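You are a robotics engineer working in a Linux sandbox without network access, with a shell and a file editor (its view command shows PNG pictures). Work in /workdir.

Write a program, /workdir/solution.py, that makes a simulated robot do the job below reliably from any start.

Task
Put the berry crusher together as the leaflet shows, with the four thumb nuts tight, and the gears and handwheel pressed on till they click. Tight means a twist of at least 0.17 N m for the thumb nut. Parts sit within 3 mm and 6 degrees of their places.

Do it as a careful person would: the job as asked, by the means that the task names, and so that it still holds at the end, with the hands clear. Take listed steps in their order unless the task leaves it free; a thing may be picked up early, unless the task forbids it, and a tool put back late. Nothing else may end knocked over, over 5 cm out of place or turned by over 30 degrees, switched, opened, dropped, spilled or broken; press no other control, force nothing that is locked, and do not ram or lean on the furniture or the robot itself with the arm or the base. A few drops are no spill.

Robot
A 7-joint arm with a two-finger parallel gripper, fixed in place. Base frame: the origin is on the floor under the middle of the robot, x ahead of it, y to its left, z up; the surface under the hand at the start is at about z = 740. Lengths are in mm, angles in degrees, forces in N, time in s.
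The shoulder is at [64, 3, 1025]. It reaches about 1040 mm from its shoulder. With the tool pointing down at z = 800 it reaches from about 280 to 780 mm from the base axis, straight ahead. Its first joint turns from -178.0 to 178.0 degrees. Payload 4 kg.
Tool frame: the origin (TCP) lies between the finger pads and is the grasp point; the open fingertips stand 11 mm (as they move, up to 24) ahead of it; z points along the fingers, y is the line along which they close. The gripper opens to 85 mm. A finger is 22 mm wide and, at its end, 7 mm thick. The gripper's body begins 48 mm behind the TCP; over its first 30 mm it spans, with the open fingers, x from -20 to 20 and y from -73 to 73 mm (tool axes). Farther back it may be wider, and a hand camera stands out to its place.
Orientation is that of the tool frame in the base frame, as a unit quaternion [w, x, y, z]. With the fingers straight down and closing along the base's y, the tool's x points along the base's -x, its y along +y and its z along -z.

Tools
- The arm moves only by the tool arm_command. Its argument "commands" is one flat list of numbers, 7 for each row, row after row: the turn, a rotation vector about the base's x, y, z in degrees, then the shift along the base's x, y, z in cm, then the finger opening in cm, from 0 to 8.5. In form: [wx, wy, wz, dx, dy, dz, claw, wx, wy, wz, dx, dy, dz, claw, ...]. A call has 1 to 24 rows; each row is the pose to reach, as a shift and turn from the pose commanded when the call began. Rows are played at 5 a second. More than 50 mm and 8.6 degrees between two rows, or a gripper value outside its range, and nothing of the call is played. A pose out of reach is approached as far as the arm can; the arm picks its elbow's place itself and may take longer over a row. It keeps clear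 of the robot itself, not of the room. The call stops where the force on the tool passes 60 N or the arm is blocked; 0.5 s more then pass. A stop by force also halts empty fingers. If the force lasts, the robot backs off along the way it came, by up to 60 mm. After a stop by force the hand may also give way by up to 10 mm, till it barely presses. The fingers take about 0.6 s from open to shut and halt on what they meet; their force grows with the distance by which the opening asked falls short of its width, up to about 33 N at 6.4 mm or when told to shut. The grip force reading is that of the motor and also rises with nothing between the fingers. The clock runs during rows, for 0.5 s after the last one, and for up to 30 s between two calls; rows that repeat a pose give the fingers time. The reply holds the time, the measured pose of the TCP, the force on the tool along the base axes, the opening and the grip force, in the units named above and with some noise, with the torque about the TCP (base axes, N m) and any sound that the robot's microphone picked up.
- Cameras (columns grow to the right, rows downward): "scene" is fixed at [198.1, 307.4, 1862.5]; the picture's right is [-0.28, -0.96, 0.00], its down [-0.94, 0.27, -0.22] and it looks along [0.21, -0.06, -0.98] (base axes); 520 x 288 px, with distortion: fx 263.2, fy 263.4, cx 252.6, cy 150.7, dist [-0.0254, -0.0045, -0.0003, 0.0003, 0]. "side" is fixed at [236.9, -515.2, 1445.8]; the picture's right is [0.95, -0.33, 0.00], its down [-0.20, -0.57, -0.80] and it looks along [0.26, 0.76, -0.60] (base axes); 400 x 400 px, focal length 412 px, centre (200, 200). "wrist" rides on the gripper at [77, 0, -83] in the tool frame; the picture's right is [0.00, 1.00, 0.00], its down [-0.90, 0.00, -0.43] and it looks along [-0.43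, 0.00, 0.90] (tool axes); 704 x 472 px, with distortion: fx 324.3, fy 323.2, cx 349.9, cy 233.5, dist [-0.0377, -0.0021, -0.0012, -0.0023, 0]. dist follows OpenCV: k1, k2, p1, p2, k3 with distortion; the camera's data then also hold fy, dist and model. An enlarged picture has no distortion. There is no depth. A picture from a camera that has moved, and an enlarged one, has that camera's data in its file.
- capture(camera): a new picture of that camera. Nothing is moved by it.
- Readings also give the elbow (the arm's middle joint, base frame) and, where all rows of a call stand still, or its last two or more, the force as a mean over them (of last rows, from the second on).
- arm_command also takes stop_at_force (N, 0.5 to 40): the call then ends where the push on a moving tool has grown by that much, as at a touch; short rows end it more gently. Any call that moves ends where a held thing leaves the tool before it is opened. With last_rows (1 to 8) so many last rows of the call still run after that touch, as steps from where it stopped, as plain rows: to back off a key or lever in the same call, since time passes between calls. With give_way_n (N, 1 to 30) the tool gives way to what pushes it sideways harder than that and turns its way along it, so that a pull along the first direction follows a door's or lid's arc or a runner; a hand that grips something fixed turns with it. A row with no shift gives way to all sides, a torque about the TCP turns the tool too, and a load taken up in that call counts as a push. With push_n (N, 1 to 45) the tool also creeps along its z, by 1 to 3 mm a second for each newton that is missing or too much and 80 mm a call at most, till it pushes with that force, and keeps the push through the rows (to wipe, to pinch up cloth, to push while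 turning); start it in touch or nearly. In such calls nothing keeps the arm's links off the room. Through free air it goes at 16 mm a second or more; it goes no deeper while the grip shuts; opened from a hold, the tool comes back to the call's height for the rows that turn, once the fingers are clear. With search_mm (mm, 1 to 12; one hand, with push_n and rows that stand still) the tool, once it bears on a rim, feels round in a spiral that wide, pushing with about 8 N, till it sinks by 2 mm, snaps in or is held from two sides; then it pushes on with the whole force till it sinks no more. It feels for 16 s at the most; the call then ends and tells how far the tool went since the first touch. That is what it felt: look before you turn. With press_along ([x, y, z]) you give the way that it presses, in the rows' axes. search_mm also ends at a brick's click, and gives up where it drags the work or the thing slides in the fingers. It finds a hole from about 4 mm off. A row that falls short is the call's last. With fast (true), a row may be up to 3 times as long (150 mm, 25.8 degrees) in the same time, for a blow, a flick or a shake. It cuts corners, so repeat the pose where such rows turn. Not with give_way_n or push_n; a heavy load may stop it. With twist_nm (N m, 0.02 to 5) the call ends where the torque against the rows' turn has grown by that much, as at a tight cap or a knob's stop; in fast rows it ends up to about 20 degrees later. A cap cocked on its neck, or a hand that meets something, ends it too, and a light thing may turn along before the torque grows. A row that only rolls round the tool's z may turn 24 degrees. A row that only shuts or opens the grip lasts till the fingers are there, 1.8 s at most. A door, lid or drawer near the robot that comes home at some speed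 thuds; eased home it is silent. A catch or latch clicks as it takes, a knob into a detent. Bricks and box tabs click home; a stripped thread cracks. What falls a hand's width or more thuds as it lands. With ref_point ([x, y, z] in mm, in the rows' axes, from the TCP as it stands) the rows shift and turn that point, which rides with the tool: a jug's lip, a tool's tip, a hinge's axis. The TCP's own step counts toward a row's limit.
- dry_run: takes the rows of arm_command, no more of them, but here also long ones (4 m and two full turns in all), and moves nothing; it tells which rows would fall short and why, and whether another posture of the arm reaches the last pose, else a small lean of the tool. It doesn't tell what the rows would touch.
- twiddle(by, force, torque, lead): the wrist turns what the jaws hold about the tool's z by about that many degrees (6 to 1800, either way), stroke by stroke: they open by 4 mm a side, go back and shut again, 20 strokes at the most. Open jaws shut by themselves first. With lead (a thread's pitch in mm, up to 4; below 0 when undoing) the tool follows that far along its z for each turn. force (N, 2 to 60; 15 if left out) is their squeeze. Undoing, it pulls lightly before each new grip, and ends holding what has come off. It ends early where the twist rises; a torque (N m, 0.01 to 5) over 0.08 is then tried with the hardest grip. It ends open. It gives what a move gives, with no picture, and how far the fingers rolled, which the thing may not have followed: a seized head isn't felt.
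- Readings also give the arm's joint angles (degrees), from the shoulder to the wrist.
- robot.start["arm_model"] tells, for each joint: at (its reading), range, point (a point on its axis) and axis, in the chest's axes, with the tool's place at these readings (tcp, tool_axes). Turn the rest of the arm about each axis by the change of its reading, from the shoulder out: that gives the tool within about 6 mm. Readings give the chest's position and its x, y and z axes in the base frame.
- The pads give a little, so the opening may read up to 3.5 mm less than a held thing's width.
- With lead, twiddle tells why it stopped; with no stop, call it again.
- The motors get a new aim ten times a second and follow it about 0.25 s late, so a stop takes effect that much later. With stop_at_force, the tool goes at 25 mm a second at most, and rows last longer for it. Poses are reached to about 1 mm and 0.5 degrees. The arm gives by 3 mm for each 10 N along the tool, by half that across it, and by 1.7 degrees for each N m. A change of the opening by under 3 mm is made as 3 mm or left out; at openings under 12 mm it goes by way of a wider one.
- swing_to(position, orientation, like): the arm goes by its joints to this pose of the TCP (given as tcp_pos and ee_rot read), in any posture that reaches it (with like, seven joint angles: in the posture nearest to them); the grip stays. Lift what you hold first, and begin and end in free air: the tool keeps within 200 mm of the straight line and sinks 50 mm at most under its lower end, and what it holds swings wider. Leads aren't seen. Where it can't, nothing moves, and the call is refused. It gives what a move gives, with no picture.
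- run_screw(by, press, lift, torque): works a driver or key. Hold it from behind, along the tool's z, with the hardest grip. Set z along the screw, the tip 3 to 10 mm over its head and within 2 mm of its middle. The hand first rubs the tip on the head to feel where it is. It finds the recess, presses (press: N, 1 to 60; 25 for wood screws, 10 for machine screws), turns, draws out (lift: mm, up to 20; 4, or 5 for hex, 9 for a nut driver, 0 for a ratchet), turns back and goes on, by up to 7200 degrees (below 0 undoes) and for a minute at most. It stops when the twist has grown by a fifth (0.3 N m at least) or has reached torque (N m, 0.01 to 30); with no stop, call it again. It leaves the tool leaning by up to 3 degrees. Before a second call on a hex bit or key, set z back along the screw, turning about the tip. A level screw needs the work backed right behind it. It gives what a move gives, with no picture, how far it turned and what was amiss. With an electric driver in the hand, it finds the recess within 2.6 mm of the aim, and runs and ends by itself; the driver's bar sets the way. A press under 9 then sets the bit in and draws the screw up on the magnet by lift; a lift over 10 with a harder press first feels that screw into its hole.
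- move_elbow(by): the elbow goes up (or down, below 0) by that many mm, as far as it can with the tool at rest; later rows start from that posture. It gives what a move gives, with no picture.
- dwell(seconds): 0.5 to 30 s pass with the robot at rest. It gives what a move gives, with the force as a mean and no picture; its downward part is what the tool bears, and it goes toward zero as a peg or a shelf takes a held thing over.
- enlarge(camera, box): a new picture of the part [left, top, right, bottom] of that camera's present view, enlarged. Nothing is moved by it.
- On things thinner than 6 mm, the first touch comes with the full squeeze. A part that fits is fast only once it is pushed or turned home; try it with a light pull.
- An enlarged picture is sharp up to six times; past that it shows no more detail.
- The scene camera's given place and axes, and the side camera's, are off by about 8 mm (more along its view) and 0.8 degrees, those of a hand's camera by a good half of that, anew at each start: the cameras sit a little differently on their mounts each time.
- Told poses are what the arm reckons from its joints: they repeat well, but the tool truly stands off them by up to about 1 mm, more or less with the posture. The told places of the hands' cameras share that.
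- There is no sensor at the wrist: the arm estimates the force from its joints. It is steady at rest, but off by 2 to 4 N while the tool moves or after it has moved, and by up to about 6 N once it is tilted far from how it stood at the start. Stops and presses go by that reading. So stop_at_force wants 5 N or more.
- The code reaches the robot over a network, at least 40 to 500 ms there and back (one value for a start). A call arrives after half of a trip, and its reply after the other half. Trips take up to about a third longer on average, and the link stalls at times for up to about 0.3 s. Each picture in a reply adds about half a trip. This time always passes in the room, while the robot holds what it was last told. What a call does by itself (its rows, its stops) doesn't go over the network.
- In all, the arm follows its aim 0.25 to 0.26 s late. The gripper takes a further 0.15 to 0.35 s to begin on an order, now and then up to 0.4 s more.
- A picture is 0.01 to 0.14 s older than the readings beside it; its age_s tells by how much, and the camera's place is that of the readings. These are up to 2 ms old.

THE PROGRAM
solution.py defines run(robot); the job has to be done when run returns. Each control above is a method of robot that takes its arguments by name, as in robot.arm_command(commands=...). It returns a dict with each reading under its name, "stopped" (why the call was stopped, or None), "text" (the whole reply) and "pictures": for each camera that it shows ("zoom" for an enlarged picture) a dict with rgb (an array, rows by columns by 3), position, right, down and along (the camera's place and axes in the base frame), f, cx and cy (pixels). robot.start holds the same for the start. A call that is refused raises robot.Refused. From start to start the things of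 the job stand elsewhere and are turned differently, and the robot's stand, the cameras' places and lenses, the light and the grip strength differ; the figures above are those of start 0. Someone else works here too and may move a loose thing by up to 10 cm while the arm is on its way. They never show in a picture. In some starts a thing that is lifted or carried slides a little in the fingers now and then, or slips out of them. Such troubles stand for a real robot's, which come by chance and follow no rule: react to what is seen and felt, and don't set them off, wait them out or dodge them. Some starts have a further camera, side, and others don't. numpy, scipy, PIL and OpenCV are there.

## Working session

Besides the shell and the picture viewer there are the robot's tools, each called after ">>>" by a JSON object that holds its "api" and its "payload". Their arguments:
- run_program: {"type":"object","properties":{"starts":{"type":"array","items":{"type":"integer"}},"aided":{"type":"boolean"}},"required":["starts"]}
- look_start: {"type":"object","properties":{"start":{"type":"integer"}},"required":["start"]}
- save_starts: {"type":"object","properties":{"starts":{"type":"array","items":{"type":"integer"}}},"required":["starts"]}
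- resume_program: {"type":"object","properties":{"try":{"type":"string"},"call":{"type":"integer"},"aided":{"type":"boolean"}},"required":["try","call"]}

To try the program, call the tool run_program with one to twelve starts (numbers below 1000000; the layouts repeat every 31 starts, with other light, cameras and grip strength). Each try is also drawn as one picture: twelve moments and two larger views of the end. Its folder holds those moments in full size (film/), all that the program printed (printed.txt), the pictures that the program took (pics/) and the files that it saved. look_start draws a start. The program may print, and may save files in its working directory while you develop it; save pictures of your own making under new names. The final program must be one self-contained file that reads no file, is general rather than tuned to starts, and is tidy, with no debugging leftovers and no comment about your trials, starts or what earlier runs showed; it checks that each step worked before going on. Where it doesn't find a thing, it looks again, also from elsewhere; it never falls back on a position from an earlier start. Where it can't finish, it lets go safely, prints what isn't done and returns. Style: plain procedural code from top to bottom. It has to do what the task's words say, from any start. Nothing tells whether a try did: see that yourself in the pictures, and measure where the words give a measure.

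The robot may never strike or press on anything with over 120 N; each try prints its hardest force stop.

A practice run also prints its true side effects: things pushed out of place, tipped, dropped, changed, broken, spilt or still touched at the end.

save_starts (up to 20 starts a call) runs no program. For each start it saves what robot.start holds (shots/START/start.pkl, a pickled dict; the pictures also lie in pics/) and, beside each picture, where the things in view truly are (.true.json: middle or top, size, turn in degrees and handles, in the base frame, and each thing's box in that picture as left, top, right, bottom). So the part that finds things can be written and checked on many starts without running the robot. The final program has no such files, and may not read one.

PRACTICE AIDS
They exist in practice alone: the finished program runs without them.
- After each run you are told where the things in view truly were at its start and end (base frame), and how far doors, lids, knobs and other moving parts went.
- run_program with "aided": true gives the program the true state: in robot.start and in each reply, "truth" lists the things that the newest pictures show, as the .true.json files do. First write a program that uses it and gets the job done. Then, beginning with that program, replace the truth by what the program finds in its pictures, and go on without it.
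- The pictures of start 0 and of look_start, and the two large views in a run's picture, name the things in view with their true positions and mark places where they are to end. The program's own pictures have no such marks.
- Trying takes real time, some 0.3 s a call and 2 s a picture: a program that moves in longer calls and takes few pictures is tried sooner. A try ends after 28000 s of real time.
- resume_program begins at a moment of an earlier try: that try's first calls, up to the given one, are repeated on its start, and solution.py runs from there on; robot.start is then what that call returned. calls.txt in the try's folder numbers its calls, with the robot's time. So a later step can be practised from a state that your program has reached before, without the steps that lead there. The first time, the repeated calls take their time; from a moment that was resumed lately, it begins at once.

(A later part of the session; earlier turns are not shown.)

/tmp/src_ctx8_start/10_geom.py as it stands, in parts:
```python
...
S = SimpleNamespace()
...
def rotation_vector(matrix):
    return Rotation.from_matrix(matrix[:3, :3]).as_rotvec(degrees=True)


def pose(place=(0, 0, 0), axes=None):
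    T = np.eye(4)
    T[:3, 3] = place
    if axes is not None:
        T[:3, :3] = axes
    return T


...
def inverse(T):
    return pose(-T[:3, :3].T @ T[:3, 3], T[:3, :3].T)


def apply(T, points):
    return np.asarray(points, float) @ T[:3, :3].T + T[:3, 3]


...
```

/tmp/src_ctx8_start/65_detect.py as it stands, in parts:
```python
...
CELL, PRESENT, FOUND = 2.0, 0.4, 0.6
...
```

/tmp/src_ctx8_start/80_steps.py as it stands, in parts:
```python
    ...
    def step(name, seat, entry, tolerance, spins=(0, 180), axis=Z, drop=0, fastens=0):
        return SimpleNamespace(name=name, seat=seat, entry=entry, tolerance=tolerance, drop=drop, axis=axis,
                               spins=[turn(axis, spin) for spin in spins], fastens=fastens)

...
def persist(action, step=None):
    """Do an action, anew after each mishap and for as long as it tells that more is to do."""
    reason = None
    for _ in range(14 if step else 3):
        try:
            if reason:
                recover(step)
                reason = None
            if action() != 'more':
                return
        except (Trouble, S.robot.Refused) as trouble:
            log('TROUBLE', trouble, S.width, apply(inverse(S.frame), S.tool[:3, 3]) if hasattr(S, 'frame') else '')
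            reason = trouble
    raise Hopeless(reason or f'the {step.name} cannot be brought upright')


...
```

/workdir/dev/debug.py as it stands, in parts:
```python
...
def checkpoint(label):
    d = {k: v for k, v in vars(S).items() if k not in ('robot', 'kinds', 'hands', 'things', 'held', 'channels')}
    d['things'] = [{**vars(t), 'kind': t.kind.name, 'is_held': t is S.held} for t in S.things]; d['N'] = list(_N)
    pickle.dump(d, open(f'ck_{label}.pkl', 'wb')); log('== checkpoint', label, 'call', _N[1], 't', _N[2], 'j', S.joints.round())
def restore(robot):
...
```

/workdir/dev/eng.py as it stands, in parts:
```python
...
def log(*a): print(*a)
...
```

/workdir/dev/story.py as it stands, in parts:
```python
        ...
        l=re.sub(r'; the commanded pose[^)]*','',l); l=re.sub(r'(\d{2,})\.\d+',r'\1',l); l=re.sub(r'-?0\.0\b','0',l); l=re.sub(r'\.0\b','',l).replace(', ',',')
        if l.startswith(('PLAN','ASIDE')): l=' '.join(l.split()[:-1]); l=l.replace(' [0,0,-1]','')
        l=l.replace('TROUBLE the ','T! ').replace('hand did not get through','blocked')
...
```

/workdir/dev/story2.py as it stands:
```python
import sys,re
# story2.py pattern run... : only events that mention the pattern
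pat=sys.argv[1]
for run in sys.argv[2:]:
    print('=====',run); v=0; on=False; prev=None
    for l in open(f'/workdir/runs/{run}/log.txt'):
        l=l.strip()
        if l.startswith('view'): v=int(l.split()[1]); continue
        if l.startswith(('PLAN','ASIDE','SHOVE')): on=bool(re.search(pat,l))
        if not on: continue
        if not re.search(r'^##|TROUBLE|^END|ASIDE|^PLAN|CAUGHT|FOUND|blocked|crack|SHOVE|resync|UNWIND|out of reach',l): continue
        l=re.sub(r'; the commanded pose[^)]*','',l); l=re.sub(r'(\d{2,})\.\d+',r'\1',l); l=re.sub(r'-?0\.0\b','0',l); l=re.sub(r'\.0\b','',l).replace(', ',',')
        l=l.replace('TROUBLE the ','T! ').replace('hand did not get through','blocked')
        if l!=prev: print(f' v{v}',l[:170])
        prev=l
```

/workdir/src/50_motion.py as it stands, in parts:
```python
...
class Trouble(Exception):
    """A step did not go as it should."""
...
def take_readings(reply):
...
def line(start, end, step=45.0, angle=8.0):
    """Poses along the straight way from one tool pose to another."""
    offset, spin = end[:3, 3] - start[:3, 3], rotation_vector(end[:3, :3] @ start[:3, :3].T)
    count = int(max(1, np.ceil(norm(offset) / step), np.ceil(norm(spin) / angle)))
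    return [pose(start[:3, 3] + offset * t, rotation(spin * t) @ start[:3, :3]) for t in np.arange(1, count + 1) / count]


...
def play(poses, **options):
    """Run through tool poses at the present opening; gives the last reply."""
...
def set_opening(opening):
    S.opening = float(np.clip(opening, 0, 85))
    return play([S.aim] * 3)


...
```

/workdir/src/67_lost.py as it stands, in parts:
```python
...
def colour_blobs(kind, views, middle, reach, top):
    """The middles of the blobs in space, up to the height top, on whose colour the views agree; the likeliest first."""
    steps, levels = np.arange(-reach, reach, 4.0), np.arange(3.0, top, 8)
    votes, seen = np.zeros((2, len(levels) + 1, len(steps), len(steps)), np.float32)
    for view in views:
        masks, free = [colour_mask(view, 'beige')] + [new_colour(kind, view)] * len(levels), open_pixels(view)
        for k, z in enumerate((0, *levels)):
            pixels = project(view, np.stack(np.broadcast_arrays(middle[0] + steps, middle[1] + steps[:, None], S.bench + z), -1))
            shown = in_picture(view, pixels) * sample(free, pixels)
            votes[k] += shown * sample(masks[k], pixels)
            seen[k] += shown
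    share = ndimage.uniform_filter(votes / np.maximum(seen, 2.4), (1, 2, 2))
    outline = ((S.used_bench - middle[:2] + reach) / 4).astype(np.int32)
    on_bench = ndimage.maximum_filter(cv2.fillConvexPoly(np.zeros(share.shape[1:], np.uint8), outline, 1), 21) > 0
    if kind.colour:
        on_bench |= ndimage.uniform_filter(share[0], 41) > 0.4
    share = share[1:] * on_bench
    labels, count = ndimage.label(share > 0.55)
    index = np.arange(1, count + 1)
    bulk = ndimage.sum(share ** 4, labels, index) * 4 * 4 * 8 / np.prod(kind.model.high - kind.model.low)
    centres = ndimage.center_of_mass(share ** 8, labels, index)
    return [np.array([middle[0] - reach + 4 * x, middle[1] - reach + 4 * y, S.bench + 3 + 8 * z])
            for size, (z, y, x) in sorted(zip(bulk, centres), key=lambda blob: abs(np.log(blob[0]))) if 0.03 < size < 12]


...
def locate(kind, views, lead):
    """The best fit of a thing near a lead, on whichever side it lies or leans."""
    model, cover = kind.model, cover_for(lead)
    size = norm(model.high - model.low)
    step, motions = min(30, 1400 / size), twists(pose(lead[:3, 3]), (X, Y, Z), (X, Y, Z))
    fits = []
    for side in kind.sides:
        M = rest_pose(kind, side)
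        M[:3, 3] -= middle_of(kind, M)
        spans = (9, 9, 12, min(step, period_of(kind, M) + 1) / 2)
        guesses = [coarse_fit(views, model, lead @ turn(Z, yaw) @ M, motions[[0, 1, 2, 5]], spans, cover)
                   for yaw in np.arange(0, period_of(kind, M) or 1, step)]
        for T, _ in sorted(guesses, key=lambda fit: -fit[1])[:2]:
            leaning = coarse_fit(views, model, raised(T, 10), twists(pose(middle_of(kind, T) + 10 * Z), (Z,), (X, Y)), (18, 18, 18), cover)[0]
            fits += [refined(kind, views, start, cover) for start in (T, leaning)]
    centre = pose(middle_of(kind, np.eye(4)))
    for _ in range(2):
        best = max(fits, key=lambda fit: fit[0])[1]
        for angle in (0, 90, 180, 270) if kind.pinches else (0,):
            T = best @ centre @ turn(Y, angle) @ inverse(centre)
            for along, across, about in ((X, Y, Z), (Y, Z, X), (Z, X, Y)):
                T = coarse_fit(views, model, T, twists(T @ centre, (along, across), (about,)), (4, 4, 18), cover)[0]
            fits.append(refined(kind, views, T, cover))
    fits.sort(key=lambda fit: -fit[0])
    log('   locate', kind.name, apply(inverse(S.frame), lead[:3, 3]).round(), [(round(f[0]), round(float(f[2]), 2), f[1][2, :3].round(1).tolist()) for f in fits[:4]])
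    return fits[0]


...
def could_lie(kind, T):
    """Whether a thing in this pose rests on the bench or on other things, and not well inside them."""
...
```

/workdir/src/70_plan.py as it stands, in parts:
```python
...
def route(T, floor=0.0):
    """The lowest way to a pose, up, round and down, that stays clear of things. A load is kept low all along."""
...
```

```bash
cd /workdir; python3 - <<'EOF'
def sub(p,a,b):
    s=open(p).read(); assert s.count(a)==1,(p,a,s.count(a)); open(p,'w').write(s.replace(a,b))
p='src/67_lost.py'
sub(p,'''    fits.sort(key=lambda fit: -fit[0])
    log('   box\'''','''    fits.sort(key=lambda fit: (not could_lie(kind, fit[1]), -fit[0]))
    log('   box\'''')
sub(p,'''    on_bench = ndimage.maximum_filter(cv2.fillConvexPoly(np.zeros(share.shape[1:], np.uint8), outline, 1), 21) > 0
''','''    on_bench = cv2.fillConvexPoly(np.zeros(share.shape[1:], np.uint8), outline, 1) > 0
''')
sub('src/80_steps.py',"""if hasattr(S, 'frame') else '')""","""if hasattr(S, 'frame') else '', S.joints.round())""")
EOF
cat > dev/t7.py <<'EOF'
# whole assembly with drops injected at about the times of the real ones
_travel, _fit_part, _survey, _leave = travel, fit_part, survey, leave
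_DROPS = {}
def survey():
    global _RNG
    _survey(); checkpoint('s0'); _RNG = np.random.default_rng(int(abs(S.frame[0, 3]) * 7) + 11)
def travel(T, floor=0.0, opening=None):
    if not S.held: return _travel(T, floor, opening)
    name = S.held.kind.name; done = _DROPS.get(len(S.steps), 0)
    chance = {'wheel': (1, .4), 'hopper': (1, .6), 'pan': (.5, .2)}.get(name, (.14, .05))
    if done > 1 or _RNG.uniform() > chance[done]: return _travel(T, floor, opening)
    _DROPS[len(S.steps)] = done + 1; poses = [S.aim]
    for P in route(T): poses += line(poses[-1], P, 25)
    n = int(_RNG.uniform(4, max(5, min(len(poses), 30))))
    rows = poses[1:n + 3] + [poses[min(n + 2, len(poses) - 1)]]
    first = max(0, n - 12)
    if first: play(rows[:first])
    claws = [0.0 if i < n - 2 else (S.held.width + 14) / 10 for i in range(len(rows))]
    cmd = [[*rotation_vector(P[:3, :3] @ S.aim[:3, :3].T), *(P[:3, 3] - S.aim[:3, 3]) / 10, c] for P, c in list(zip(rows, claws))[first:]]
    take_readings(S.robot.arm_command(commands=np.round(cmd, 4).ravel().tolist()))
    S.aim = S.tool; S.opening = S.held.width + 14
    if name == 'wheel': set_opening(70)
    log('## DROP', name, 'natural', apply(inverse(S.frame), (S.tool @ S.held.grip)[:3, 3]), n, len(poses))
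    raise Trouble('injected')
def fit_part(step):
    try:
        _fit_part(step); log('## OK', step.name) if len(S.steps) in _DROPS else None
    except Hopeless as e:
        log('## FAILED', step.name, e); print('failed', step.name, e)
        if step.name != 'wheel': raise
        if S.held: set_opening(60); S.held = None
    checkpoint(f's{sum(t.seated for t in S.things)-1}')
def leave(step):
    import resource; log('END', step and step.name, 'rss', resource.getrusage(resource.RUSAGE_SELF).ru_maxrss//1024); _leave(step)
EOF
dev/build.sh dev/t7.py; timeout 500 python3 dev/p4.py 023_start64 2>&1 | tail -22
```

```text
023_start64 46 pan:0/0.0 bearin:0/0.0 bearin:0/0.0 bearin:0/0.0 bearin:-24/1.0 blue r:0/0.0 red ro:8/1.0 guard:0/0.0 guard:0/0.0 bar:0/0.0 bar:0/0.0 nut:0/0.0 nut:0/0.0 nut:0/0.0 nut:NONE blue g:-30/1.2 red ge:30/1.2 wheel:38/1.5 hopper:0/0.0
```

>>> {"api": "run_program", "payload": {"starts": [72,73,74,75,76,77,93,94,95,96]}}

```text
start 72: the program ran to its end; ended at 4908 s after 1665 calls; force stops 0; side effects: crusher nut3 on the floor; picture: runs/024_start72/film.png
truly, at the start (base frame, mm): juice pan middle [332.0, 604.0, 760.0], turned -99.0 degrees; bronze bearing middle [423.0, 210.0, 753.0], turned -148.0 degrees; bronze bearing middle [44.0, 452.0, 753.0], turned -125.0 degrees; bronze bearing middle [190.0, 379.0, 753.0], turned -41.0 degrees; bronze bearing middle [97.0, 406.0, 753.0], turned -81.0 degrees; splash guard middle [80.0, 629.0, 764.0], turned -51.0 degrees; clamp bar middle [267.0, 287.0, 751.0], turned -140.0 degrees; splash guard middle [115.0, 658.0, 764.0], turned -51.0 degrees; clamp bar middle [340.0, 291.0, 751.0], turned -126.0 degrees; red roller middle [532.0, 75.0, 759.0], turned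 36.0 degrees; blue roller middle [565.0, 168.0, 759.0], turned 54.0 degrees; hopper middle [196.0, 769.0, 784.0], turned -117.0 degrees; thumb nut middle [268.0, 215.0, 750.0], turned -79.0 degrees; thumb nut middle [597.0, 359.0, 750.0], turned -146.0 degrees; thumb nut middle [343.0, 186.0, 750.0], turned 177.0 degrees; thumb nut middle [474.0, 33.0, 750.0], turned -108.0 degrees
truly, at the end (base frame, mm): juice pan middle [417.0, 389.0, 765.0], turned 135.0 degrees; bronze bearing middle [481.0, 356.0, 823.0], turned 135.0 degrees; bronze bearing middle [450.0, 326.0, 823.0], turned 135.0 degrees; bronze bearing middle [384.0, 453.0, 823.0], turned -45.0 degrees; bronze bearing middle [354.0, 422.0, 823.0], turned 135.0 degrees; splash guard middle [450.0, 422.0, 816.0], turned 135.0 degrees; clamp bar middle [465.0, 341.0, 848.0], turned 136.0 degrees; splash guard middle [384.0, 355.0, 816.0], turned 135.0 degrees; clamp bar middle [369.0, 437.0, 848.0], turned -45.0 degrees; red roller middle [417.0, 360.0, 829.0], turned 45.0 degrees; blue roller middle [440.0, 397.0, 829.0], turned -135.0 degrees; hopper middle [196.0, 769.0, 784.0], turned -117.0 degrees; thumb nut middle [268.0, 215.0, 750.0], turned -79.0 degrees; thumb nut middle [410.0, 478.0, 868.0], turned -137.0 degrees; thumb nut middle [343.0, 186.0, 750.0], turned 177.0 degrees; thumb nut middle [163.0, 308.0, 9.0], turned -90.0 degrees
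failed nut the hand did not get through (out of reach)
Stopped: the hand did not get through (out of reach). Not fitted: nut, nut, nut, blue gear, red gear, wheel, hopper

start 73: the program ran to its end; ended at 1981 s after 665 calls; force stops 0; side effects: none; picture: runs/024_start73/film.png
truly, at the start (base frame, mm): juice pan middle [444.0, 595.0, 760.0], turned -36.0 degrees; bronze bearing middle [361.0, 231.0, 753.0], turned 115.0 degrees; bronze bearing middle [208.0, 526.0, 753.0], turned -89.0 degrees; bronze bearing middle [240.0, 449.0, 753.0], turned -27.0 degrees; bronze bearing middle [510.0, 515.0, 753.0], turned -161.0 degrees; splash guard middle [84.0, 459.0, 764.0], turned -40.0 degrees; clamp bar middle [208.0, 292.0, 751.0], turned 43.0 degrees; splash guard middle [114.0, 494.0, 764.0], turned -40.0 degrees; clamp bar middle [287.0, 342.0, 751.0], turned -133.0 degrees; red roller middle [490.0, 84.0, 759.0], turned 50.0 degrees; blue roller middle [591.0, 97.0, 759.0], turned 43.0 degrees; hopper middle [260.0, 743.0, 784.0], turned 165.0 degrees; thumb nut middle [603.0, 255.0, 750.0], turned 126.0 degrees; thumb nut middle [638.0, 343.0, 750.0], turned 160.0 degrees; thumb nut middle [347.0, 143.0, 750.0], turned -117.0 degrees; thumb nut middle [486.0, 3.0, 750.0], turned -91.0 degrees
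truly, at the end (base frame, mm): juice pan middle [453.0, 353.0, 765.0], turned 135.0 degrees; bronze bearing middle [485.0, 291.0, 823.0], turned 135.0 degrees; bronze bearing middle [389.0, 387.0, 823.0], turned 135.0 degrees; bronze bearing middle [419.0, 417.0, 823.0], turned -45.0 degrees; bronze bearing middle [515.0, 321.0, 823.0], turned 135.0 degrees; splash guard middle [419.0, 320.0, 816.0], turned 135.0 degrees; clamp bar middle [502.0, 306.0, 848.0], turned 135.0 degrees; splash guard middle [486.0, 387.0, 816.0], turned 135.0 degrees; clamp bar middle [405.0, 402.0, 848.0], turned 134.0 degrees; red roller middle [451.0, 325.0, 829.0], turned 45.0 degrees; blue roller middle [474.0, 362.0, 829.0], turned -135.0 degrees; hopper middle [454.0, 353.0, 897.0], turned 135.0 degrees; thumb nut middle [445.0, 443.0, 868.0], turned 142.0 degrees; thumb nut middle [363.0, 361.0, 868.0], turned 173.0 degrees; thumb nut middle [460.0, 265.0, 868.0], turned -37.0 degrees; thumb nut middle [542.0, 347.0, 868.0], turned -71.0 degrees
The berry crusher is put together.

start 74: the program ran to its end; ended at 4320 s after 1023 calls; force stops 0; side effects: none; picture: runs/024_start74/film.png
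truly, at the start (base frame, mm): juice pan middle [299.0, 462.0, 760.0], turned -60.0 degrees; bronze bearing middle [550.0, 587.0, 753.0], turned -119.0 degrees; bronze bearing middle [54.0, 410.0, 753.0], turned -4.0 degrees; bronze bearing middle [289.0, 238.0, 753.0], turned 30.0 degrees; bronze bearing middle [330.0, 199.0, 753.0], turned 24.0 degrees; splash guard middle [100.0, 504.0, 764.0], turned -42.0 degrees; clamp bar middle [178.0, 299.0, 751.0], turned -113.0 degrees; splash guard middle [130.0, 538.0, 764.0], turned -42.0 degrees; clamp bar middle [507.0, 504.0, 751.0], turned 65.0 degrees; red roller middle [502.0, 63.0, 759.0], turned 59.0 degrees; blue roller middle [557.0, 151.0, 759.0], turned 59.0 degrees; hopper middle [215.0, 672.0, 784.0], turned -166.0 degrees; thumb nut middle [585.0, -113.0, 750.0], turned 10.0 degrees; thumb nut middle [579.0, -49.0, 750.0], turned -39.0 degrees; thumb nut middle [363.0, 264.0, 750.0], turned -164.0 degrees; thumb nut middle [669.0, 26.0, 750.0], turned -103.0 degrees
truly, at the end (base frame, mm): juice pan middle [245.0, 531.0, 760.0], turned -122.0 degrees; bronze bearing middle [550.0, 587.0, 753.0], turned -119.0 degrees; bronze bearing middle [54.0, 410.0, 753.0], turned -4.0 degrees; bronze bearing middle [289.0, 238.0, 753.0], turned 30.0 degrees; bronze bearing middle [330.0, 199.0, 753.0], turned 24.0 degrees; splash guard middle [98.0, 505.0, 764.0], turned -40.0 degrees; clamp bar middle [178.0, 299.0, 751.0], turned -113.0 degrees; splash guard middle [105.0, 558.0, 764.0], turned -37.0 degrees; clamp bar middle [507.0, 504.0, 751.0], turned 65.0 degrees; red roller middle [502.0, 63.0, 759.0], turned 59.0 degrees; blue roller middle [557.0, 151.0, 759.0], turned 59.0 degrees; hopper middle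 [215.0, 672.0, 784.0], turned -166.0 degrees; thumb nut middle [585.0, -113.0, 750.0], turned 10.0 degrees; thumb nut middle [579.0, -49.0, 750.0], turned -39.0 degrees; thumb nut middle [363.0, 264.0, 750.0], turned -164.0 degrees; thumb nut middle [669.0, 26.0, 750.0], turned -103.0 degrees
failed pan the pan cannot be brought upright
Stopped: the pan cannot be brought upright. Not fitted: pan, bearing, bearing, bearing, bearing, blue roller, red roller, guard, guard, bar, bar, nut, nut, nut, nut, blue gear, red gear, wheel, hopper

start 75: the program ran to its end; ended at 2802 s after 902 calls; force stops 0; side effects: none; picture: runs/024_start75/film.png
truly, at the start (base frame, mm): juice pan middle [391.0, 600.0, 760.0], turned -53.0 degrees; bronze bearing middle [572.0, 549.0, 753.0], turned -113.0 degrees; bronze bearing middle [194.0, 382.0, 753.0], turned 36.0 degrees; bronze bearing middle [300.0, 429.0, 753.0], turned -71.0 degrees; bronze bearing middle [490.0, 202.0, 753.0], turned -90.0 degrees; splash guard middle [137.0, 616.0, 764.0], turned -71.0 degrees; clamp bar middle [317.0, 232.0, 751.0], turned -121.0 degrees; splash guard middle [181.0, 631.0, 764.0], turned -71.0 degrees; clamp bar middle [415.0, 313.0, 751.0], turned 39.0 degrees; red roller middle [468.0, 90.0, 759.0], turned 50.0 degrees; blue roller middle [630.0, 257.0, 759.0], turned 52.0 degrees; hopper middle [273.0, 737.0, 784.0], turned -61.0 degrees; thumb nut middle [703.0, 2.0, 750.0], turned -17.0 degrees; thumb nut middle [536.0, 237.0, 750.0], turned -99.0 degrees; thumb nut middle [648.0, 40.0, 750.0], turned -125.0 degrees; thumb nut middle [398.0, 253.0, 750.0], turned 36.0 degrees
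truly, at the end (base frame, mm): juice pan middle [488.0, 389.0, 765.0], turned 135.0 degrees; bronze bearing middle [521.0, 326.0, 823.0], turned -45.0 degrees; bronze bearing middle [550.0, 356.0, 823.0], turned -45.0 degrees; bronze bearing middle [425.0, 422.0, 823.0], turned 135.0 degrees; bronze bearing middle [454.0, 452.0, 823.0], turned -45.0 degrees; splash guard middle [455.0, 356.0, 816.0], turned 135.0 degrees; clamp bar middle [439.0, 437.0, 848.0], turned -45.0 degrees; splash guard middle [521.0, 422.0, 816.0], turned 135.0 degrees; clamp bar middle [499.0, 388.0, 860.0], turned -45.0 degrees; red roller middle [488.0, 360.0, 830.0], turned 45.0 degrees; blue roller middle [510.0, 396.0, 830.0], turned -135.0 degrees; hopper middle [273.0, 737.0, 784.0], turned -61.0 degrees; thumb nut middle [703.0, 2.0, 750.0], turned -17.0 degrees; thumb nut middle [536.0, 237.0, 750.0], turned -99.0 degrees; thumb nut middle [648.0, 40.0, 750.0], turned -125.0 degrees; thumb nut middle [398.0, 253.0, 750.0], turned 36.0 degrees
failed bar the bar cannot be reached
Stopped: the bar cannot be reached. Not fitted: bar, nut, nut, nut, nut, blue gear, red gear, wheel, hopper

start 76: the program ran to its end; ended at 922 s after 335 calls; force stops 0; side effects: none; picture: runs/024_start76/film.png
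truly, at the start (base frame, mm): juice pan middle [556.0, 514.0, 760.0], turned 140.0 degrees; bronze bearing middle [280.0, 192.0, 753.0], turned 78.0 degrees; bronze bearing middle [290.0, 442.0, 753.0], turned -129.0 degrees; bronze bearing middle [77.0, 542.0, 753.0], turned 88.0 degrees; bronze bearing middle [307.0, 374.0, 753.0], turned 100.0 degrees; splash guard middle [180.0, 388.0, 764.0], turned -47.0 degrees; clamp bar middle [411.0, 170.0, 751.0], turned -119.0 degrees; splash guard middle [214.0, 419.0, 764.0], turned -47.0 degrees; clamp bar middle [151.0, 323.0, 751.0], turned -123.0 degrees; red roller middle [577.0, 52.0, 759.0], turned 40.0 degrees; blue roller middle [642.0, 103.0, 759.0], turned 48.0 degrees; hopper middle [278.0, 682.0, 784.0], turned -6.0 degrees; thumb nut middle [412.0, 86.0, 750.0], turned 133.0 degrees; thumb nut middle [556.0, -24.0, 750.0], turned 61.0 degrees; thumb nut middle [687.0, 234.0, 750.0], turned -1.0 degrees; thumb nut middle [480.0, 42.0, 750.0], turned 52.0 degrees
truly, at the end (base frame, mm): juice pan middle [486.0, 319.0, 765.0], turned 135.0 degrees; bronze bearing middle [521.0, 255.0, 823.0], turned 135.0 degrees; bronze bearing middle [551.0, 286.0, 823.0], turned 135.0 degrees; bronze bearing middle [425.0, 351.0, 823.0], turned -45.0 degrees; bronze bearing middle [456.0, 382.0, 823.0], turned -45.0 degrees; splash guard middle [180.0, 388.0, 764.0], turned -47.0 degrees; clamp bar middle [411.0, 170.0, 751.0], turned -119.0 degrees; splash guard middle [214.0, 419.0, 764.0], turned -47.0 degrees; clamp bar middle [151.0, 323.0, 751.0], turned -123.0 degrees; red roller middle [577.0, 52.0, 759.0], turned 37.0 degrees; blue roller middle [566.0, 130.0, 759.0], turned -142.0 degrees; hopper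 middle [278.0, 682.0, 784.0], turned -6.0 degrees; thumb nut middle [412.0, 86.0, 750.0], turned 133.0 degrees; thumb nut middle [556.0, -24.0, 750.0], turned 61.0 degrees; thumb nut middle [687.0, 234.0, 750.0], turned -1.0 degrees; thumb nut middle [480.0, 42.0, 750.0], turned 52.0 degrees
failed blue roller the blue roller cannot be reached
Stopped: the blue roller cannot be reached. Not fitted: blue roller, red roller, guard, guard, bar, bar, nut, nut, nut, nut, blue gear, red gear, wheel, hopper

start 77: the program ran to its end; ended at 740 s after 261 calls; force stops 0; side effects: none; picture: runs/024_start77/film.png
truly, at the start (base frame, mm): juice pan middle [391.0, 559.0, 760.0], turned -128.0 degrees; bronze bearing middle [327.0, 453.0, 753.0], turned 27.0 degrees; bronze bearing middle [416.0, 160.0, 753.0], turned 58.0 degrees; bronze bearing middle [103.0, 391.0, 753.0], turned 169.0 degrees; bronze bearing middle [167.0, 364.0, 753.0], turned 103.0 degrees; splash guard middle [127.0, 499.0, 764.0], turned -36.0 degrees; clamp bar middle [295.0, 231.0, 751.0], turned 54.0 degrees; splash guard middle [154.0, 536.0, 764.0], turned -36.0 degrees; clamp bar middle [345.0, 251.0, 751.0], turned 47.0 degrees; red roller middle [547.0, 89.0, 759.0], turned 48.0 degrees; blue roller middle [604.0, 146.0, 759.0], turned 55.0 degrees; hopper middle [228.0, 645.0, 784.0], turned 59.0 degrees; thumb nut middle [523.0, -2.0, 750.0], turned 79.0 degrees; thumb nut middle [596.0, 289.0, 750.0], turned 37.0 degrees; thumb nut middle [666.0, 331.0, 750.0], turned 47.0 degrees; thumb nut middle [451.0, 30.0, 750.0], turned -111.0 degrees
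truly, at the end (base frame, mm): juice pan middle [452.0, 354.0, 765.0], turned 135.0 degrees; bronze bearing middle [327.0, 453.0, 753.0], turned 27.0 degrees; bronze bearing middle [485.0, 174.0, 753.0], turned 53.0 degrees; bronze bearing middle [103.0, 391.0, 753.0], turned 169.0 degrees; bronze bearing middle [167.0, 364.0, 753.0], turned 103.0 degrees; splash guard middle [127.0, 499.0, 764.0], turned -36.0 degrees; clamp bar middle [295.0, 231.0, 751.0], turned 54.0 degrees; splash guard middle [154.0, 536.0, 764.0], turned -36.0 degrees; clamp bar middle [345.0, 251.0, 751.0], turned 47.0 degrees; red roller middle [547.0, 89.0, 759.0], turned 54.0 degrees; blue roller middle [604.0, 146.0, 759.0], turned 55.0 degrees; hopper middle [228.0, 645.0, 784.0], turned 59.0 degrees; thumb nut middle [523.0, -2.0, 750.0], turned 79.0 degrees; thumb nut middle [596.0, 289.0, 750.0], turned 37.0 degrees; thumb nut middle [666.0, 331.0, 750.0], turned 47.0 degrees; thumb nut middle [451.0, 30.0, 750.0], turned -111.0 degrees
failed bearing the bearing cannot be reached
Stopped: the bearing cannot be reached. Not fitted: bearing, bearing, bearing, bearing, blue roller, red roller, guard, guard, bar, bar, nut, nut, nut, nut, blue gear, red gear, wheel, hopper

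start 93: the program ran to its end; ended at 1018 s after 385 calls; force stops 0; side effects: none; picture: runs/024_start93/film.png
truly, at the start (base frame, mm): juice pan middle [533.0, 604.0, 760.0], turned -42.0 degrees; bronze bearing middle [369.0, 552.0, 753.0], turned 73.0 degrees; bronze bearing middle [358.0, 471.0, 753.0], turned -113.0 degrees; bronze bearing middle [302.0, 331.0, 753.0], turned 164.0 degrees; bronze bearing middle [246.0, 504.0, 753.0], turned 152.0 degrees; splash guard middle [114.0, 387.0, 764.0], turned -16.0 degrees; clamp bar middle [410.0, 116.0, 751.0], turned 47.0 degrees; splash guard middle [127.0, 431.0, 764.0], turned -16.0 degrees; clamp bar middle [438.0, 180.0, 751.0], turned -125.0 degrees; red roller middle [580.0, 13.0, 759.0], turned 34.0 degrees; blue roller middle [614.0, 126.0, 759.0], turned 40.0 degrees; hopper middle [335.0, 693.0, 784.0], turned -117.0 degrees; thumb nut middle [467.0, 21.0, 750.0], turned 47.0 degrees; thumb nut middle [288.0, 214.0, 750.0], turned 48.0 degrees; thumb nut middle [694.0, -99.0, 750.0], turned -7.0 degrees; thumb nut middle [558.0, -82.0, 750.0], turned -92.0 degrees
truly, at the end (base frame, mm): juice pan middle [488.0, 318.0, 765.0], turned 135.0 degrees; bronze bearing middle [466.0, 278.0, 762.0], turned 109.0 degrees; bronze bearing middle [425.0, 351.0, 823.0], turned 135.0 degrees; bronze bearing middle [552.0, 285.0, 823.0], turned -45.0 degrees; bronze bearing middle [455.0, 382.0, 823.0], turned 135.0 degrees; splash guard middle [114.0, 387.0, 764.0], turned -16.0 degrees; clamp bar middle [410.0, 116.0, 751.0], turned 47.0 degrees; splash guard middle [127.0, 431.0, 764.0], turned -16.0 degrees; clamp bar middle [438.0, 180.0, 751.0], turned -125.0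 degrees; red roller middle [580.0, 13.0, 759.0], turned 34.0 degrees; blue roller middle [614.0, 126.0, 759.0], turned 40.0 degrees; hopper middle [335.0, 693.0, 784.0], turned -117.0 degrees; thumb nut middle [467.0, 21.0, 750.0], turned 47.0 degrees; thumb nut middle [288.0, 214.0, 750.0], turned 48.0 degrees; thumb nut middle [694.0, -99.0, 750.0], turned -7.0 degrees; thumb nut middle [558.0, -82.0, 750.0], turned -92.0 degrees
failed bearing the bearing cannot be reached
Stopped: the bearing cannot be reached. Not fitted: bearing, blue roller, red roller, guard, guard, bar, bar, nut, nut, nut, nut, blue gear, red gear, wheel, hopper

start 94: the program ran to its end; ended at 2725 s after 980 calls; force stops 0; side effects: none; picture: runs/024_start94/film.png
truly, at the start (base frame, mm): juice pan middle [442.0, 538.0, 760.0], turned -60.0 degrees; bronze bearing middle [459.0, 62.0, 753.0], turned -21.0 degrees; bronze bearing middle [304.0, 463.0, 753.0], turned -118.0 degrees; bronze bearing middle [175.0, 547.0, 753.0], turned 47.0 degrees; bronze bearing middle [271.0, 352.0, 753.0], turned 164.0 degrees; splash guard middle [140.0, 428.0, 764.0], turned -50.0 degrees; clamp bar middle [335.0, 212.0, 751.0], turned 33.0 degrees; splash guard middle [175.0, 457.0, 764.0], turned -50.0 degrees; clamp bar middle [426.0, 211.0, 751.0], turned 54.0 degrees; red roller middle [578.0, 64.0, 759.0], turned 51.0 degrees; blue roller middle [630.0, 106.0, 759.0], turned 46.0 degrees; hopper middle [273.0, 629.0, 784.0], turned 55.0 degrees; thumb nut middle [208.0, 309.0, 750.0], turned -62.0 degrees; thumb nut middle [431.0, 116.0, 750.0], turned -31.0 degrees; thumb nut middle [698.0, 249.0, 750.0], turned 107.0 degrees; thumb nut middle [860.0,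 78.0, 750.0], turned -67.0 degrees
truly, at the end (base frame, mm): juice pan middle [488.0, 319.0, 765.0], turned 135.0 degrees; bronze bearing middle [551.0, 285.0, 823.0], turned 134.0 degrees; bronze bearing middle [455.0, 382.0, 823.0], turned 135.0 degrees; bronze bearing middle [521.0, 255.0, 823.0], turned -46.0 degrees; bronze bearing middle [424.0, 352.0, 823.0], turned 135.0 degrees; splash guard middle [454.0, 285.0, 816.0], turned 135.0 degrees; clamp bar middle [439.0, 367.0, 848.0], turned -45.0 degrees; splash guard middle [521.0, 352.0, 816.0], turned 135.0 degrees; clamp bar middle [536.0, 270.0, 848.0], turned 135.0 degrees; red roller middle [487.0, 289.0, 829.0], turned -135.0 degrees; blue roller middle [510.0, 327.0, 829.0], turned -135.0 degrees; hopper middle [487.0, 320.0, 897.0], turned 135.0 degrees; thumb nut middle [577.0, 311.0, 868.0], turned -22.0 degrees; thumb nut middle [399.0, 325.0, 868.0], turned -21.0 degrees; thumb nut middle [481.0, 407.0, 868.0], turned -49.0 degrees; thumb nut middle [495.0, 229.0, 868.0], turned -52.0 degrees
failed wheel the wheel cannot be reached
The berry crusher is put together.

start 95: the program ran to its end; ended at 668 s after 237 calls; force stops 0; side effects: none; picture: runs/024_start95/film.png
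truly, at the start (base frame, mm): juice pan middle [401.0, 425.0, 760.0], turned -34.0 degrees; bronze bearing middle [304.0, 296.0, 753.0], turned -154.0 degrees; bronze bearing middle [134.0, 345.0, 753.0], turned -101.0 degrees; bronze bearing middle [382.0, 99.0, 753.0], turned 117.0 degrees; bronze bearing middle [619.0, 532.0, 753.0], turned -164.0 degrees; splash guard middle [206.0, 400.0, 764.0], turned -7.0 degrees; clamp bar middle [392.0, 152.0, 751.0], turned 45.0 degrees; splash guard middle [212.0, 446.0, 764.0], turned -7.0 degrees; clamp bar middle [622.0, 396.0, 751.0], turned 17.0 degrees; red roller middle [584.0, 37.0, 759.0], turned 34.0 degrees; blue roller middle [665.0, 82.0, 759.0], turned 45.0 degrees; hopper middle [242.0, 660.0, 784.0], turned -133.0 degrees; thumb nut middle [396.0, 246.0, 750.0], turned -31.0 degrees; thumb nut middle [633.0, 204.0, 750.0], turned -107.0 degrees; thumb nut middle [543.0, -70.0, 750.0], turned -115.0 degrees; thumb nut middle [708.0, -45.0, 750.0], turned 166.0 degrees
truly, at the end (base frame, mm): juice pan middle [522.0, 284.0, 765.0], turned 135.0 degrees; bronze bearing middle [484.0, 256.0, 762.0], turned 53.0 degrees; bronze bearing middle [490.0, 347.0, 823.0], turned 135.0 degrees; bronze bearing middle [382.0, 99.0, 753.0], turned 117.0 degrees; bronze bearing middle [619.0, 532.0, 753.0], turned -164.0 degrees; splash guard middle [206.0, 400.0, 764.0], turned -7.0 degrees; clamp bar middle [392.0, 152.0, 751.0], turned 45.0 degrees; splash guard middle [212.0, 446.0, 764.0], turned -7.0 degrees; clamp bar middle [622.0, 396.0, 751.0], turned 17.0 degrees; red roller middle [584.0, 37.0, 759.0], turned 34.0 degrees; blue roller middle [665.0, 82.0, 759.0], turned 45.0 degrees; hopper middle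 [242.0, 660.0, 784.0], turned -133.0 degrees; thumb nut middle [396.0, 246.0, 750.0], turned -31.0 degrees; thumb nut middle [633.0, 204.0, 750.0], turned -107.0 degrees; thumb nut middle [543.0, -70.0, 750.0], turned -115.0 degrees; thumb nut middle [708.0, -45.0, 750.0], turned 166.0 degrees
failed bearing the bearing cannot be reached
Stopped: the bearing cannot be reached. Not fitted: bearing, bearing, bearing, blue roller, red roller, guard, guard, bar, bar, nut, nut, nut, nut, blue gear, red gear, wheel, hopper

start 96: the program ran to its end; ended at 2267 s after 817 calls; force stops 0; side effects: none; picture: runs/024_start96/film.png
truly, at the start (base frame, mm): juice pan middle [403.0, 633.0, 760.0], turned 54.0 degrees; bronze bearing middle [378.0, 269.0, 753.0], turned -109.0 degrees; bronze bearing middle [380.0, 509.0, 753.0], turned 4.0 degrees; bronze bearing middle [259.0, 381.0, 753.0], turned 40.0 degrees; bronze bearing middle [362.0, 148.0, 753.0], turned 35.0 degrees; splash guard middle [86.0, 453.0, 764.0], turned -58.0 degrees; clamp bar middle [270.0, 244.0, 751.0], turned 47.0 degrees; splash guard middle [125.0, 477.0, 764.0], turned -58.0 degrees; clamp bar middle [527.0, 485.0, 751.0], turned -145.0 degrees; red roller middle [545.0, 45.0, 759.0], turned 50.0 degrees; blue roller middle [587.0, 127.0, 759.0], turned 38.0 degrees; hopper middle [160.0, 668.0, 784.0], turned 107.0 degrees; thumb nut middle [705.0, 189.0, 750.0], turned 39.0 degrees; thumb nut middle [621.0, 322.0, 750.0], turned 2.0 degrees; thumb nut middle [396.0, 192.0, 750.0], turned -32.0 degrees; thumb nut middle [475.0, 27.0, 750.0], turned -101.0 degrees
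truly, at the end (base frame, mm): juice pan middle [454.0, 353.0, 765.0], turned -47.0 degrees; bronze bearing middle [485.0, 290.0, 823.0], turned -45.0 degrees; bronze bearing middle [419.0, 417.0, 823.0], turned -45.0 degrees; bronze bearing middle [389.0, 387.0, 823.0], turned -45.0 degrees; bronze bearing middle [516.0, 321.0, 823.0], turned 135.0 degrees; splash guard middle [485.0, 388.0, 816.0], turned 135.0 degrees; clamp bar middle [501.0, 306.0, 848.0], turned -45.0 degrees; splash guard middle [419.0, 321.0, 816.0], turned -45.0 degrees; clamp bar middle [405.0, 403.0, 848.0], turned 135.0 degrees; red roller middle [451.0, 324.0, 829.0], turned 45.0 degrees; blue roller middle [475.0, 362.0, 829.0], turned -135.0 degrees; hopper middle [453.0, 355.0, 897.0], turned -45.0 degrees; thumb nut middle [460.0, 265.0, 868.0], turned 56.0 degrees; thumb nut middle [445.0, 443.0, 868.0], turned 18.0 degrees; thumb nut middle [363.0, 361.0, 868.0], turned -25.0 degrees; thumb nut middle [542.0, 347.0, 868.0], turned -85.0 degrees
failed wheel the wheel is not in the fingers as it should be
The berry crusher is put together.
```

```bash
cd /workdir; cat > dev/story3.py <<'EOF'
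import sys,re
# story3.py run... : events from each drop to the step's end
for run in sys.argv[1:]:
    print('=====',run); v=0; on=False; seen={}
    for l in open(f'/workdir/runs/{run}/log.txt'):
        l=l.strip()
        if l.startswith('view'): v=int(l.split()[1]); continue
        if l.startswith('== checkpoint'): on=False; seen={}
        if l.startswith(('## DROP','TROUBLE','ASIDE','SHOVE')): on=True
        if not on or 'injected' in l: continue
        if not re.search(r'^##|TROUBLE|^END|ASIDE|^PLAN|CAUGHT|FOUND|SHOVE|resync True',l): continue
        l=re.sub(r'; the commanded pose[^)]*','',l); l=re.sub(r'(\d{2,})\.\d+',r'\1',l); l=re.sub(r'-?0\.0\b','0',l); l=re.sub(r'\.0\b','',l); l=re.sub(r' +',' ',l).replace(', ',',').replace('array','')
        l=l.replace('TROUBLE the ','T! ').replace('hand did not get through','blocked').replace(' natural','')
        if l.startswith(('PLAN','ASIDE')): l=' '.join(l.split()[:-1]).replace(' [0,0,-1]','')
        if l.startswith('T!'): l=l[:l.rfind('[')]
        key=re.sub(r'[-+e\d.,\[\]() ]+','',l); seen[key]=seen.get(key,0)+1
        if seen[key]<=3: print(f' v{v}',l[:110],end='\n' if l.startswith(('## OK','## FAIL')) else ' |')
    print()
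EOF
python3 dev/story3.py 024_start72 024_start73 024_start74 024_start75 024_start76 024_start77 024_start93 024_start94 024_start95 024_start96
```

```text
===== 024_start72
 v36 ## DROP bearing [-67,21,128] 17 19 | v39 FOUND bearing [-221,11,10] [-1,0,0] 0.79 | v39 ASIDE bearing 0 52 0 [1,0,0] | v45 ASIDE bearing 35 52 1 | v51 PLAN bearing 0 36 0 | v59 CAUGHT [-0.11,1.01,26] 0.68 up 0.36 | v64 ## OK bearing
 v95 ## DROP blue roller [174,-9.92,130] 6 21 | v98 FOUND blue roller [209,-17,19] [0,0,1] 0.68 | v98 PLAN blue roller 0 55 0 | v108 ## OK blue roller
 v167 ## DROP nut [181,-117,41] 6 32 | v170 FOUND nut [204,-88,9.4] [0,0,-1] 0.83 | v170 ASIDE nut -55 41 1 [-0.64,-0.77,0] | v176 ASIDE nut 35 35 1.03 | v182 PLAN nut 0 41 0 | v186 ## DROP nut [-7.63,-42,138] 19 28 | v201 FOUND nut [-621,49,16] [-0.01,-0.81,0.58] 0.67 | v201 ASIDE nut 0 41 1.46 [0.01,1,0] | v202 T! nut is not where it was 41 [-573,37,87]  | v257 resync True [27,16,-0.93] [1.4,-1.8,-2.3] | v257 T! blocked (out of reach) 85 [-574,-353,342]  | v312 resync True [17,9.74,0.27] [-0.8,-1.9,-0.9] | v312 T! blocked (out of reach) 85 [-576,-364,342]  | v358 FOUND nut [-23,-53,27] [0.03,-1,-0.02] 0.81 | v358 SHOVE nut None | v358 T! nut cannot be reached 85 [36,-35,284]  | v374 T! nut is not where it was 41 [-573,39,86]  | v429 T! blocked (out of reach) 85 [-569,-337,342]  | v484 resync True [17,10,-0.73] [2.3,-0.2,-0.3] | v649 ## FAILED nut the blocked (out of reach)
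 v649 END nut rss 312 |
===== 024_start73
 v23 ## DROP pan [6.58,11,159] 24 32 | v26 FOUND pan [15,17,117] [-0.01,0,1] 0.82 | v26 PLAN pan 0 23 0 | v30 ## DROP pan [-0.12,-0.08,128] 9 10 | v33 FOUND pan [0.88,0.36,27] [0,-0.01,1] 0.81 | v33 ## OK pan
 v181 ## DROP wheel [172,-32,85] 11 20 | v184 FOUND wheel [176,-35,26] [0,0,1] 0.83 | v184 PLAN wheel -22 39 0.88 | v188 ## DROP wheel [125,-34,164] 16 26 | v191 FOUND wheel [249,-59,9.1] [0.48,0.05,-0.88] 0.76 | v191 ASIDE wheel 90 33 3.73 [-0.83,0,-0.56] | v199 FOUND wheel [229,-74,26] [0,0,1] 0.84 | v199 PLAN wheel -22 39 0.88 | v208 ## OK wheel
 v212 ## DROP hopper [0.14,-0.24,172] 28 29 | v215 FOUND hopper [2.48,0.92,156] [-0.01,0.01,1] 0.75 | v215 ## OK hopper

===== 024_start74
 v23 ## DROP pan [-55,-8.94,161] 14 31 | v26 FOUND guard [-389,-100,25] [-0.01,0,1] 0.88 | v48 FOUND pan [39,345,59] [0.6,0.13,0.79] 0.71 | v48 SHOVE pan None | v48 T! pan cannot be reached 85 [25,-33,337]  | v73 FOUND pan [101,323,76] [-0.07,0.61,0.79] 0.62 | v73 SHOVE pan None | v73 T! pan cannot be reached 85 [25,-33,336]  | v98 FOUND pan [74,315,128] [0.6,-0.11,-0.79] 0.63 | v98 SHOVE pan None | v98 T! pan cannot be reached 85 [25,-34,337]  | v439 SHOVE pan (([-137 ,12,48]),([28,7.70215823,0. ])) | v439 ## FAILED pan the pan cannot be brought upright
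 v439 END pan rss 313 |
===== 024_start75
 v109 ASIDE bar 0 35 2.08 | v115 PLAN bar 0 35 0 | v119 ## DROP bar [67,-0.86,152] 22 26 | v157 FOUND bar [-19,76,17] [-0.98,-0.12,-0.14] 0.8 | v157 SHOVE bar None | v157 T! bar cannot be reached 85 [43,169,277]  | v195 FOUND bar [-1.6,79,38] [-0.99,0.02,0.16] 0.92 | v195 SHOVE bar None | v195 T! bar cannot be reached 85 [43,169,276]  | v198 FOUND bar [101,-26,22] [0.1,0.18,-0.98] 0.61 | v198 ASIDE bar -45 29 0 [0,1,0] | v199 T! bar is not where it was 29 [150,-79,74]  | v221 ASIDE bar -45 35 2 [0,-1,0] | v222 T! bar is not where it was 35 [-513,-3.47,81]  | v260 SHOVE bar None | v260 T! bar cannot be reached 84 [43,170,277]  | v300 T! fingers met something on their way to the bar 34 [-2.03,86,118]  | v340 ## FAILED bar the bar cannot be reached
 v340 END bar rss 313 |
===== 024_start76
 v32 T! blocked (stopped in row 4: the held thing left the tool) 0 [-167,-87,68]  | v35 FOUND bearing [-166,-88,13] [0,0,1] 0.87 | v35 PLAN bearing 0 36 0 | v75 T! blocked (stopped in row 4: the held thing left the tool) 0 [256,-43,71]  | v78 FOUND blue roller [262,-48,19] [0,0,1] 0.68 | v78 PLAN blue roller 0 55 0 | v82 ## DROP blue roller [60,17,178] 12 19 | v85 FOUND blue roller [166,-75,19] [0,0,1] 0.56 | v85 FOUND red gear [164,102,10] [0,0,1] 0.85 | v85 SHOVE blue roller None | v85 T! blue roller cannot be reached 84 [86,-18,266]  | v88 FOUND blue roller [187,-77,19] [0,0,1] 0.66 | v88 SHOVE blue roller None | v88 T! blue roller cannot be reached 84 [173,-115,267]  | v91 SHOVE blue roller None | v91 T! blue roller cannot be reached 84 [193,-117,267]  | v118 ## FAILED blue roller the blue roller cannot be reached
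 v118 END blue roller rss 313 |
===== 024_start77
 v23 ## DROP pan [-32,33,163] 17 25 | v26 FOUND pan [-87,245,21] [-0.03,0,1] 0.79 | v26 PLAN pan -16 23 3.04 | v33 T! pan lies badly in the fingers 2.7 [-19,68,163]  | v35 PLAN pan 0 16 0 | v39 ## DROP pan [-192,80,122] 6 32 | v42 FOUND pan [-195,90,18] [0,0,1] 0.72 | v42 PLAN pan 0 23 0 | v51 ## OK pan
 v55 ## DROP bearing [78,-101,162] 7 29 | v58 FOUND bearing [150,-103,13] [0,0,1] 0.82 | v58 SHOVE bearing None | v58 T! bearing cannot be reached 84 [99,-138,265]  | v61 FOUND bearing [150,-103,13] [0,0,1] 0.76 | v61 SHOVE bearing None | v61 T! bearing cannot be reached 85 [164,-142,265]  | v64 FOUND bearing [150,-103,13] [0,0,1] 0.81 | v64 SHOVE bearing None | v64 T! bearing cannot be reached 84 [166,-142,265]  | v94 ## FAILED bearing the bearing cannot be reached
 v94 END bearing rss 313 |
===== 024_start93
 v23 TROUBLE row 1 steps farther than a row can; nothing moved 0 [-123,142,83] [46,62,-9,46,8,73,44] | v26 FOUND pan [-119,210,21] [0,-0.02,1] 0.76 | v26 PLAN pan 0 23 0 | v30 ## DROP pan [-86,190,83] 14 28 | v33 FOUND pan [-95,200,18] [0,0,1] 0.77 | v33 PLAN pan 0 23 0 | v42 ## OK pan
 v55 ## DROP bearing [-152,8.7,64] 5 23 | v58 FOUND bearing [-163,14,13] [0,0,1] 0.88 | v58 PLAN bearing 0 36 0 | v67 ## OK bearing
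 v71 ## DROP bearing [-33,-22,163] 9 23 | v87 FOUND bearing [-256,90,13] [0,0,1] 0.9 | v87 FOUND bearing [-212,80,13] [0,0,1] 0.86 | v87 PLAN bearing 0 36 0 | v96 ## OK bearing
 v100 ## DROP bearing [57,20,161] 26 34 | v103 FOUND bearing [13,-44,22] [0,0.01,1] 0.85 | v103 SHOVE bearing None | v103 T! bearing cannot be reached 85 [77,-22,271]  | v106 FOUND bearing [13,-44,23] [0,0,1] 0.84 | v106 SHOVE bearing None | v106 T! bearing cannot be reached 85 [36,-85,271]  | v109 FOUND bearing [13,-44,22] [0,0,1] 0.81 | v109 SHOVE bearing None | v109 T! bearing cannot be reached 85 [36,-86,272]  | v139 ## FAILED bearing the bearing cannot be reached
 v139 END bearing rss 313 |
===== 024_start94
 v23 ## DROP pan [-27,53,159] 15 30 | v26 FOUND pan [-26,92,79] [-0.16,0.87,0.46] 0.78 | v26 ASIDE pan -55 23 2.2 | v30 ## DROP pan [-127,72,202] 10 35 | v33 FOUND pan [-29,139,25] [0.05,0.03,1] 0.83 | v33 PLAN pan 16 23 0.64 | v41 T! pan is not in the fingers as it should be 2.9 [4.38,-68,51]  | v43 PLAN pan 0 23 0 | v52 ## OK pan
 v79 ASIDE bearing 0 52 0 | v85 PLAN bearing 0 36 0 | v107 ## DROP red roller [107,-34,175] 10 24 | v110 FOUND red roller [180,-1.7,19] [0,0,1] 0.71 | v110 PLAN red roller -8 55 0.99 | v119 ## OK red roller
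 v159 ## DROP nut [-67,56,164] 16 18 | v178 FOUND nut [-307,-51,12] [0,-1,0] 0.83 | v178 ASIDE nut -20 41 0.93 [0,1,0] | v184 ASIDE nut -45 41 0.13 | v190 PLAN nut 0 41 0 | v199 ## OK nut
 v217 ASIDE nut -20 41 0.8 | v223 PLAN nut 0 41 0 | v255 ## DROP wheel [131,-36,153] 16 30 | v258 FOUND wheel [140,-37,29] [0.05,-0.03,1] 0.77 | v258 PLAN wheel -22 39 0.88 | v262 TROUBLE row 1 steps farther than a row can; nothing moved 0 [144,-29,206] [-9,60,-56,52,20,95,106] | v265 FOUND wheel [128,-26,9.8] [0.45,0.16,-0.88] 0.75 | v265 ASIDE wheel 90 33 3.27 [-0.75,0,-0.66] | v266 T! wheel is not where it was 34 [145,-124,80]  | v269 FOUND wheel [128,-26,9.8] [0.45,0.16,-0.88] 0.75 | v269 ASIDE wheel 90 33 3.27 [-0.75,0,-0.66] | v271 T! wheel is not where it was 33 [137,-92,54]  | v274 ASIDE wheel 90 33 3.27 [-0.75,0,-0.66] | v275 T! wheel is not where it was 33 [144,-123,80]  | v288 SHOVE wheel None | v288 T! wheel cannot be reached 85 [139,-74,270]  | v291 SHOVE wheel None | v291 T! wheel cannot be reached 85 [138,-70,271]  | v294 SHOVE wheel None | v294 T! wheel cannot be reached 85 [139,-63,272]  | v306 ## FAILED wheel the wheel cannot be reached
 v310 ## DROP hopper [-275,83,32] 4 27 | v313 FOUND hopper [-280,74,51] [-0.01,-0.91,0.41] 0.81 | v313 PLAN hopper -8 23 0.32 | v322 ## OK hopper

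===== 024_start95
 v23 ## DROP pan [2.18,-2.83,160] 28 35 | v26 FOUND pan [4.28,2.5,117] [-0.02,0.01,1] 0.78 | v26 PLAN pan 0 23 0 | v35 ## OK pan
 v48 ## DROP bearing [-67,-20,129] 17 19 | v51 FOUND bearing [-8.52,-47,22] [-0.01,0.01,-1] 0.89 | v51 SHOVE bearing None | v51 T! bearing cannot be reached 84 [-44,-59,262]  | v54 FOUND bearing [-8.91,-46,22] [0.01,-0.01,-1] 0.92 | v54 SHOVE bearing None | v54 T! bearing cannot be reached 84 [8.72,-87,262]  | v57 FOUND bearing [-8.81,-47,22] [0.01,-0.01,-1] 0.91 | v57 SHOVE bearing None | v57 T! bearing cannot be reached 84 [8.72,-87,261]  | v87 ## FAILED bearing the bearing cannot be reached
 v87 END bearing rss 313 |
===== 024_start96
 v59 ## DROP bearing [57,-32,161] 17 25 | v62 FOUND bearing [-1.66,-29,19] [-1,0,-0.01] 0.89 | v62 ASIDE bearing 0 42 0 [1,0,0] | v68 ASIDE bearing -45 52 0 | v74 PLAN bearing 0 36 0 | v83 ## OK bearing
 v195 ## DROP wheel [242,4.68,64] 6 17 | v198 FOUND wheel [277,16,26] [0,0,1] 0.81 | v198 PLAN wheel -22 39 0.88 | v202 ## DROP wheel [152,-13,83] 15 21 | v205 FOUND wheel [145,-18,26] [0,0,1] 0.81 | v205 PLAN wheel 22 39 0.88 | v210 T! wheel is not in the fingers as it should be 24 [186,-24,89]  | v210 resync True [1.38,0.24,3] [0.1,-0.9,2.9] | v211 T! wheel is not in the fingers as it should be 23 [232,-67,58]  | v212 T! wheel is not in the fingers as it should be 23 [230,-69,57]  | v221 ## FAILED wheel the wheel is not in the fingers as it should be
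 v225 ## DROP hopper [-122,38,167] 17 29 | v228 FOUND hopper [-260,77,51] [0,0.91,0.41] 0.88 | v228 PLAN hopper -45 23 1.8 | v232 ## DROP hopper [-19,127,210] 16 39 | v235 FOUND hopper [-51,144,44] [0,0,1] 0.68 | v235 FOUND wheel [235,-54,26] [0,0,1] 0.81 | v235 PLAN hopper 0 23 0 | v243 CAUGHT [1.12,0.09,5.36] 0.27 up 0.08 | v247 CAUGHT [-0.18,0.41,6.63] 0.4 up 0.02 | v251 CAUGHT [0.04,-0.01,6.23] 0.02 up 0.08 | v264 ## OK hopper
```

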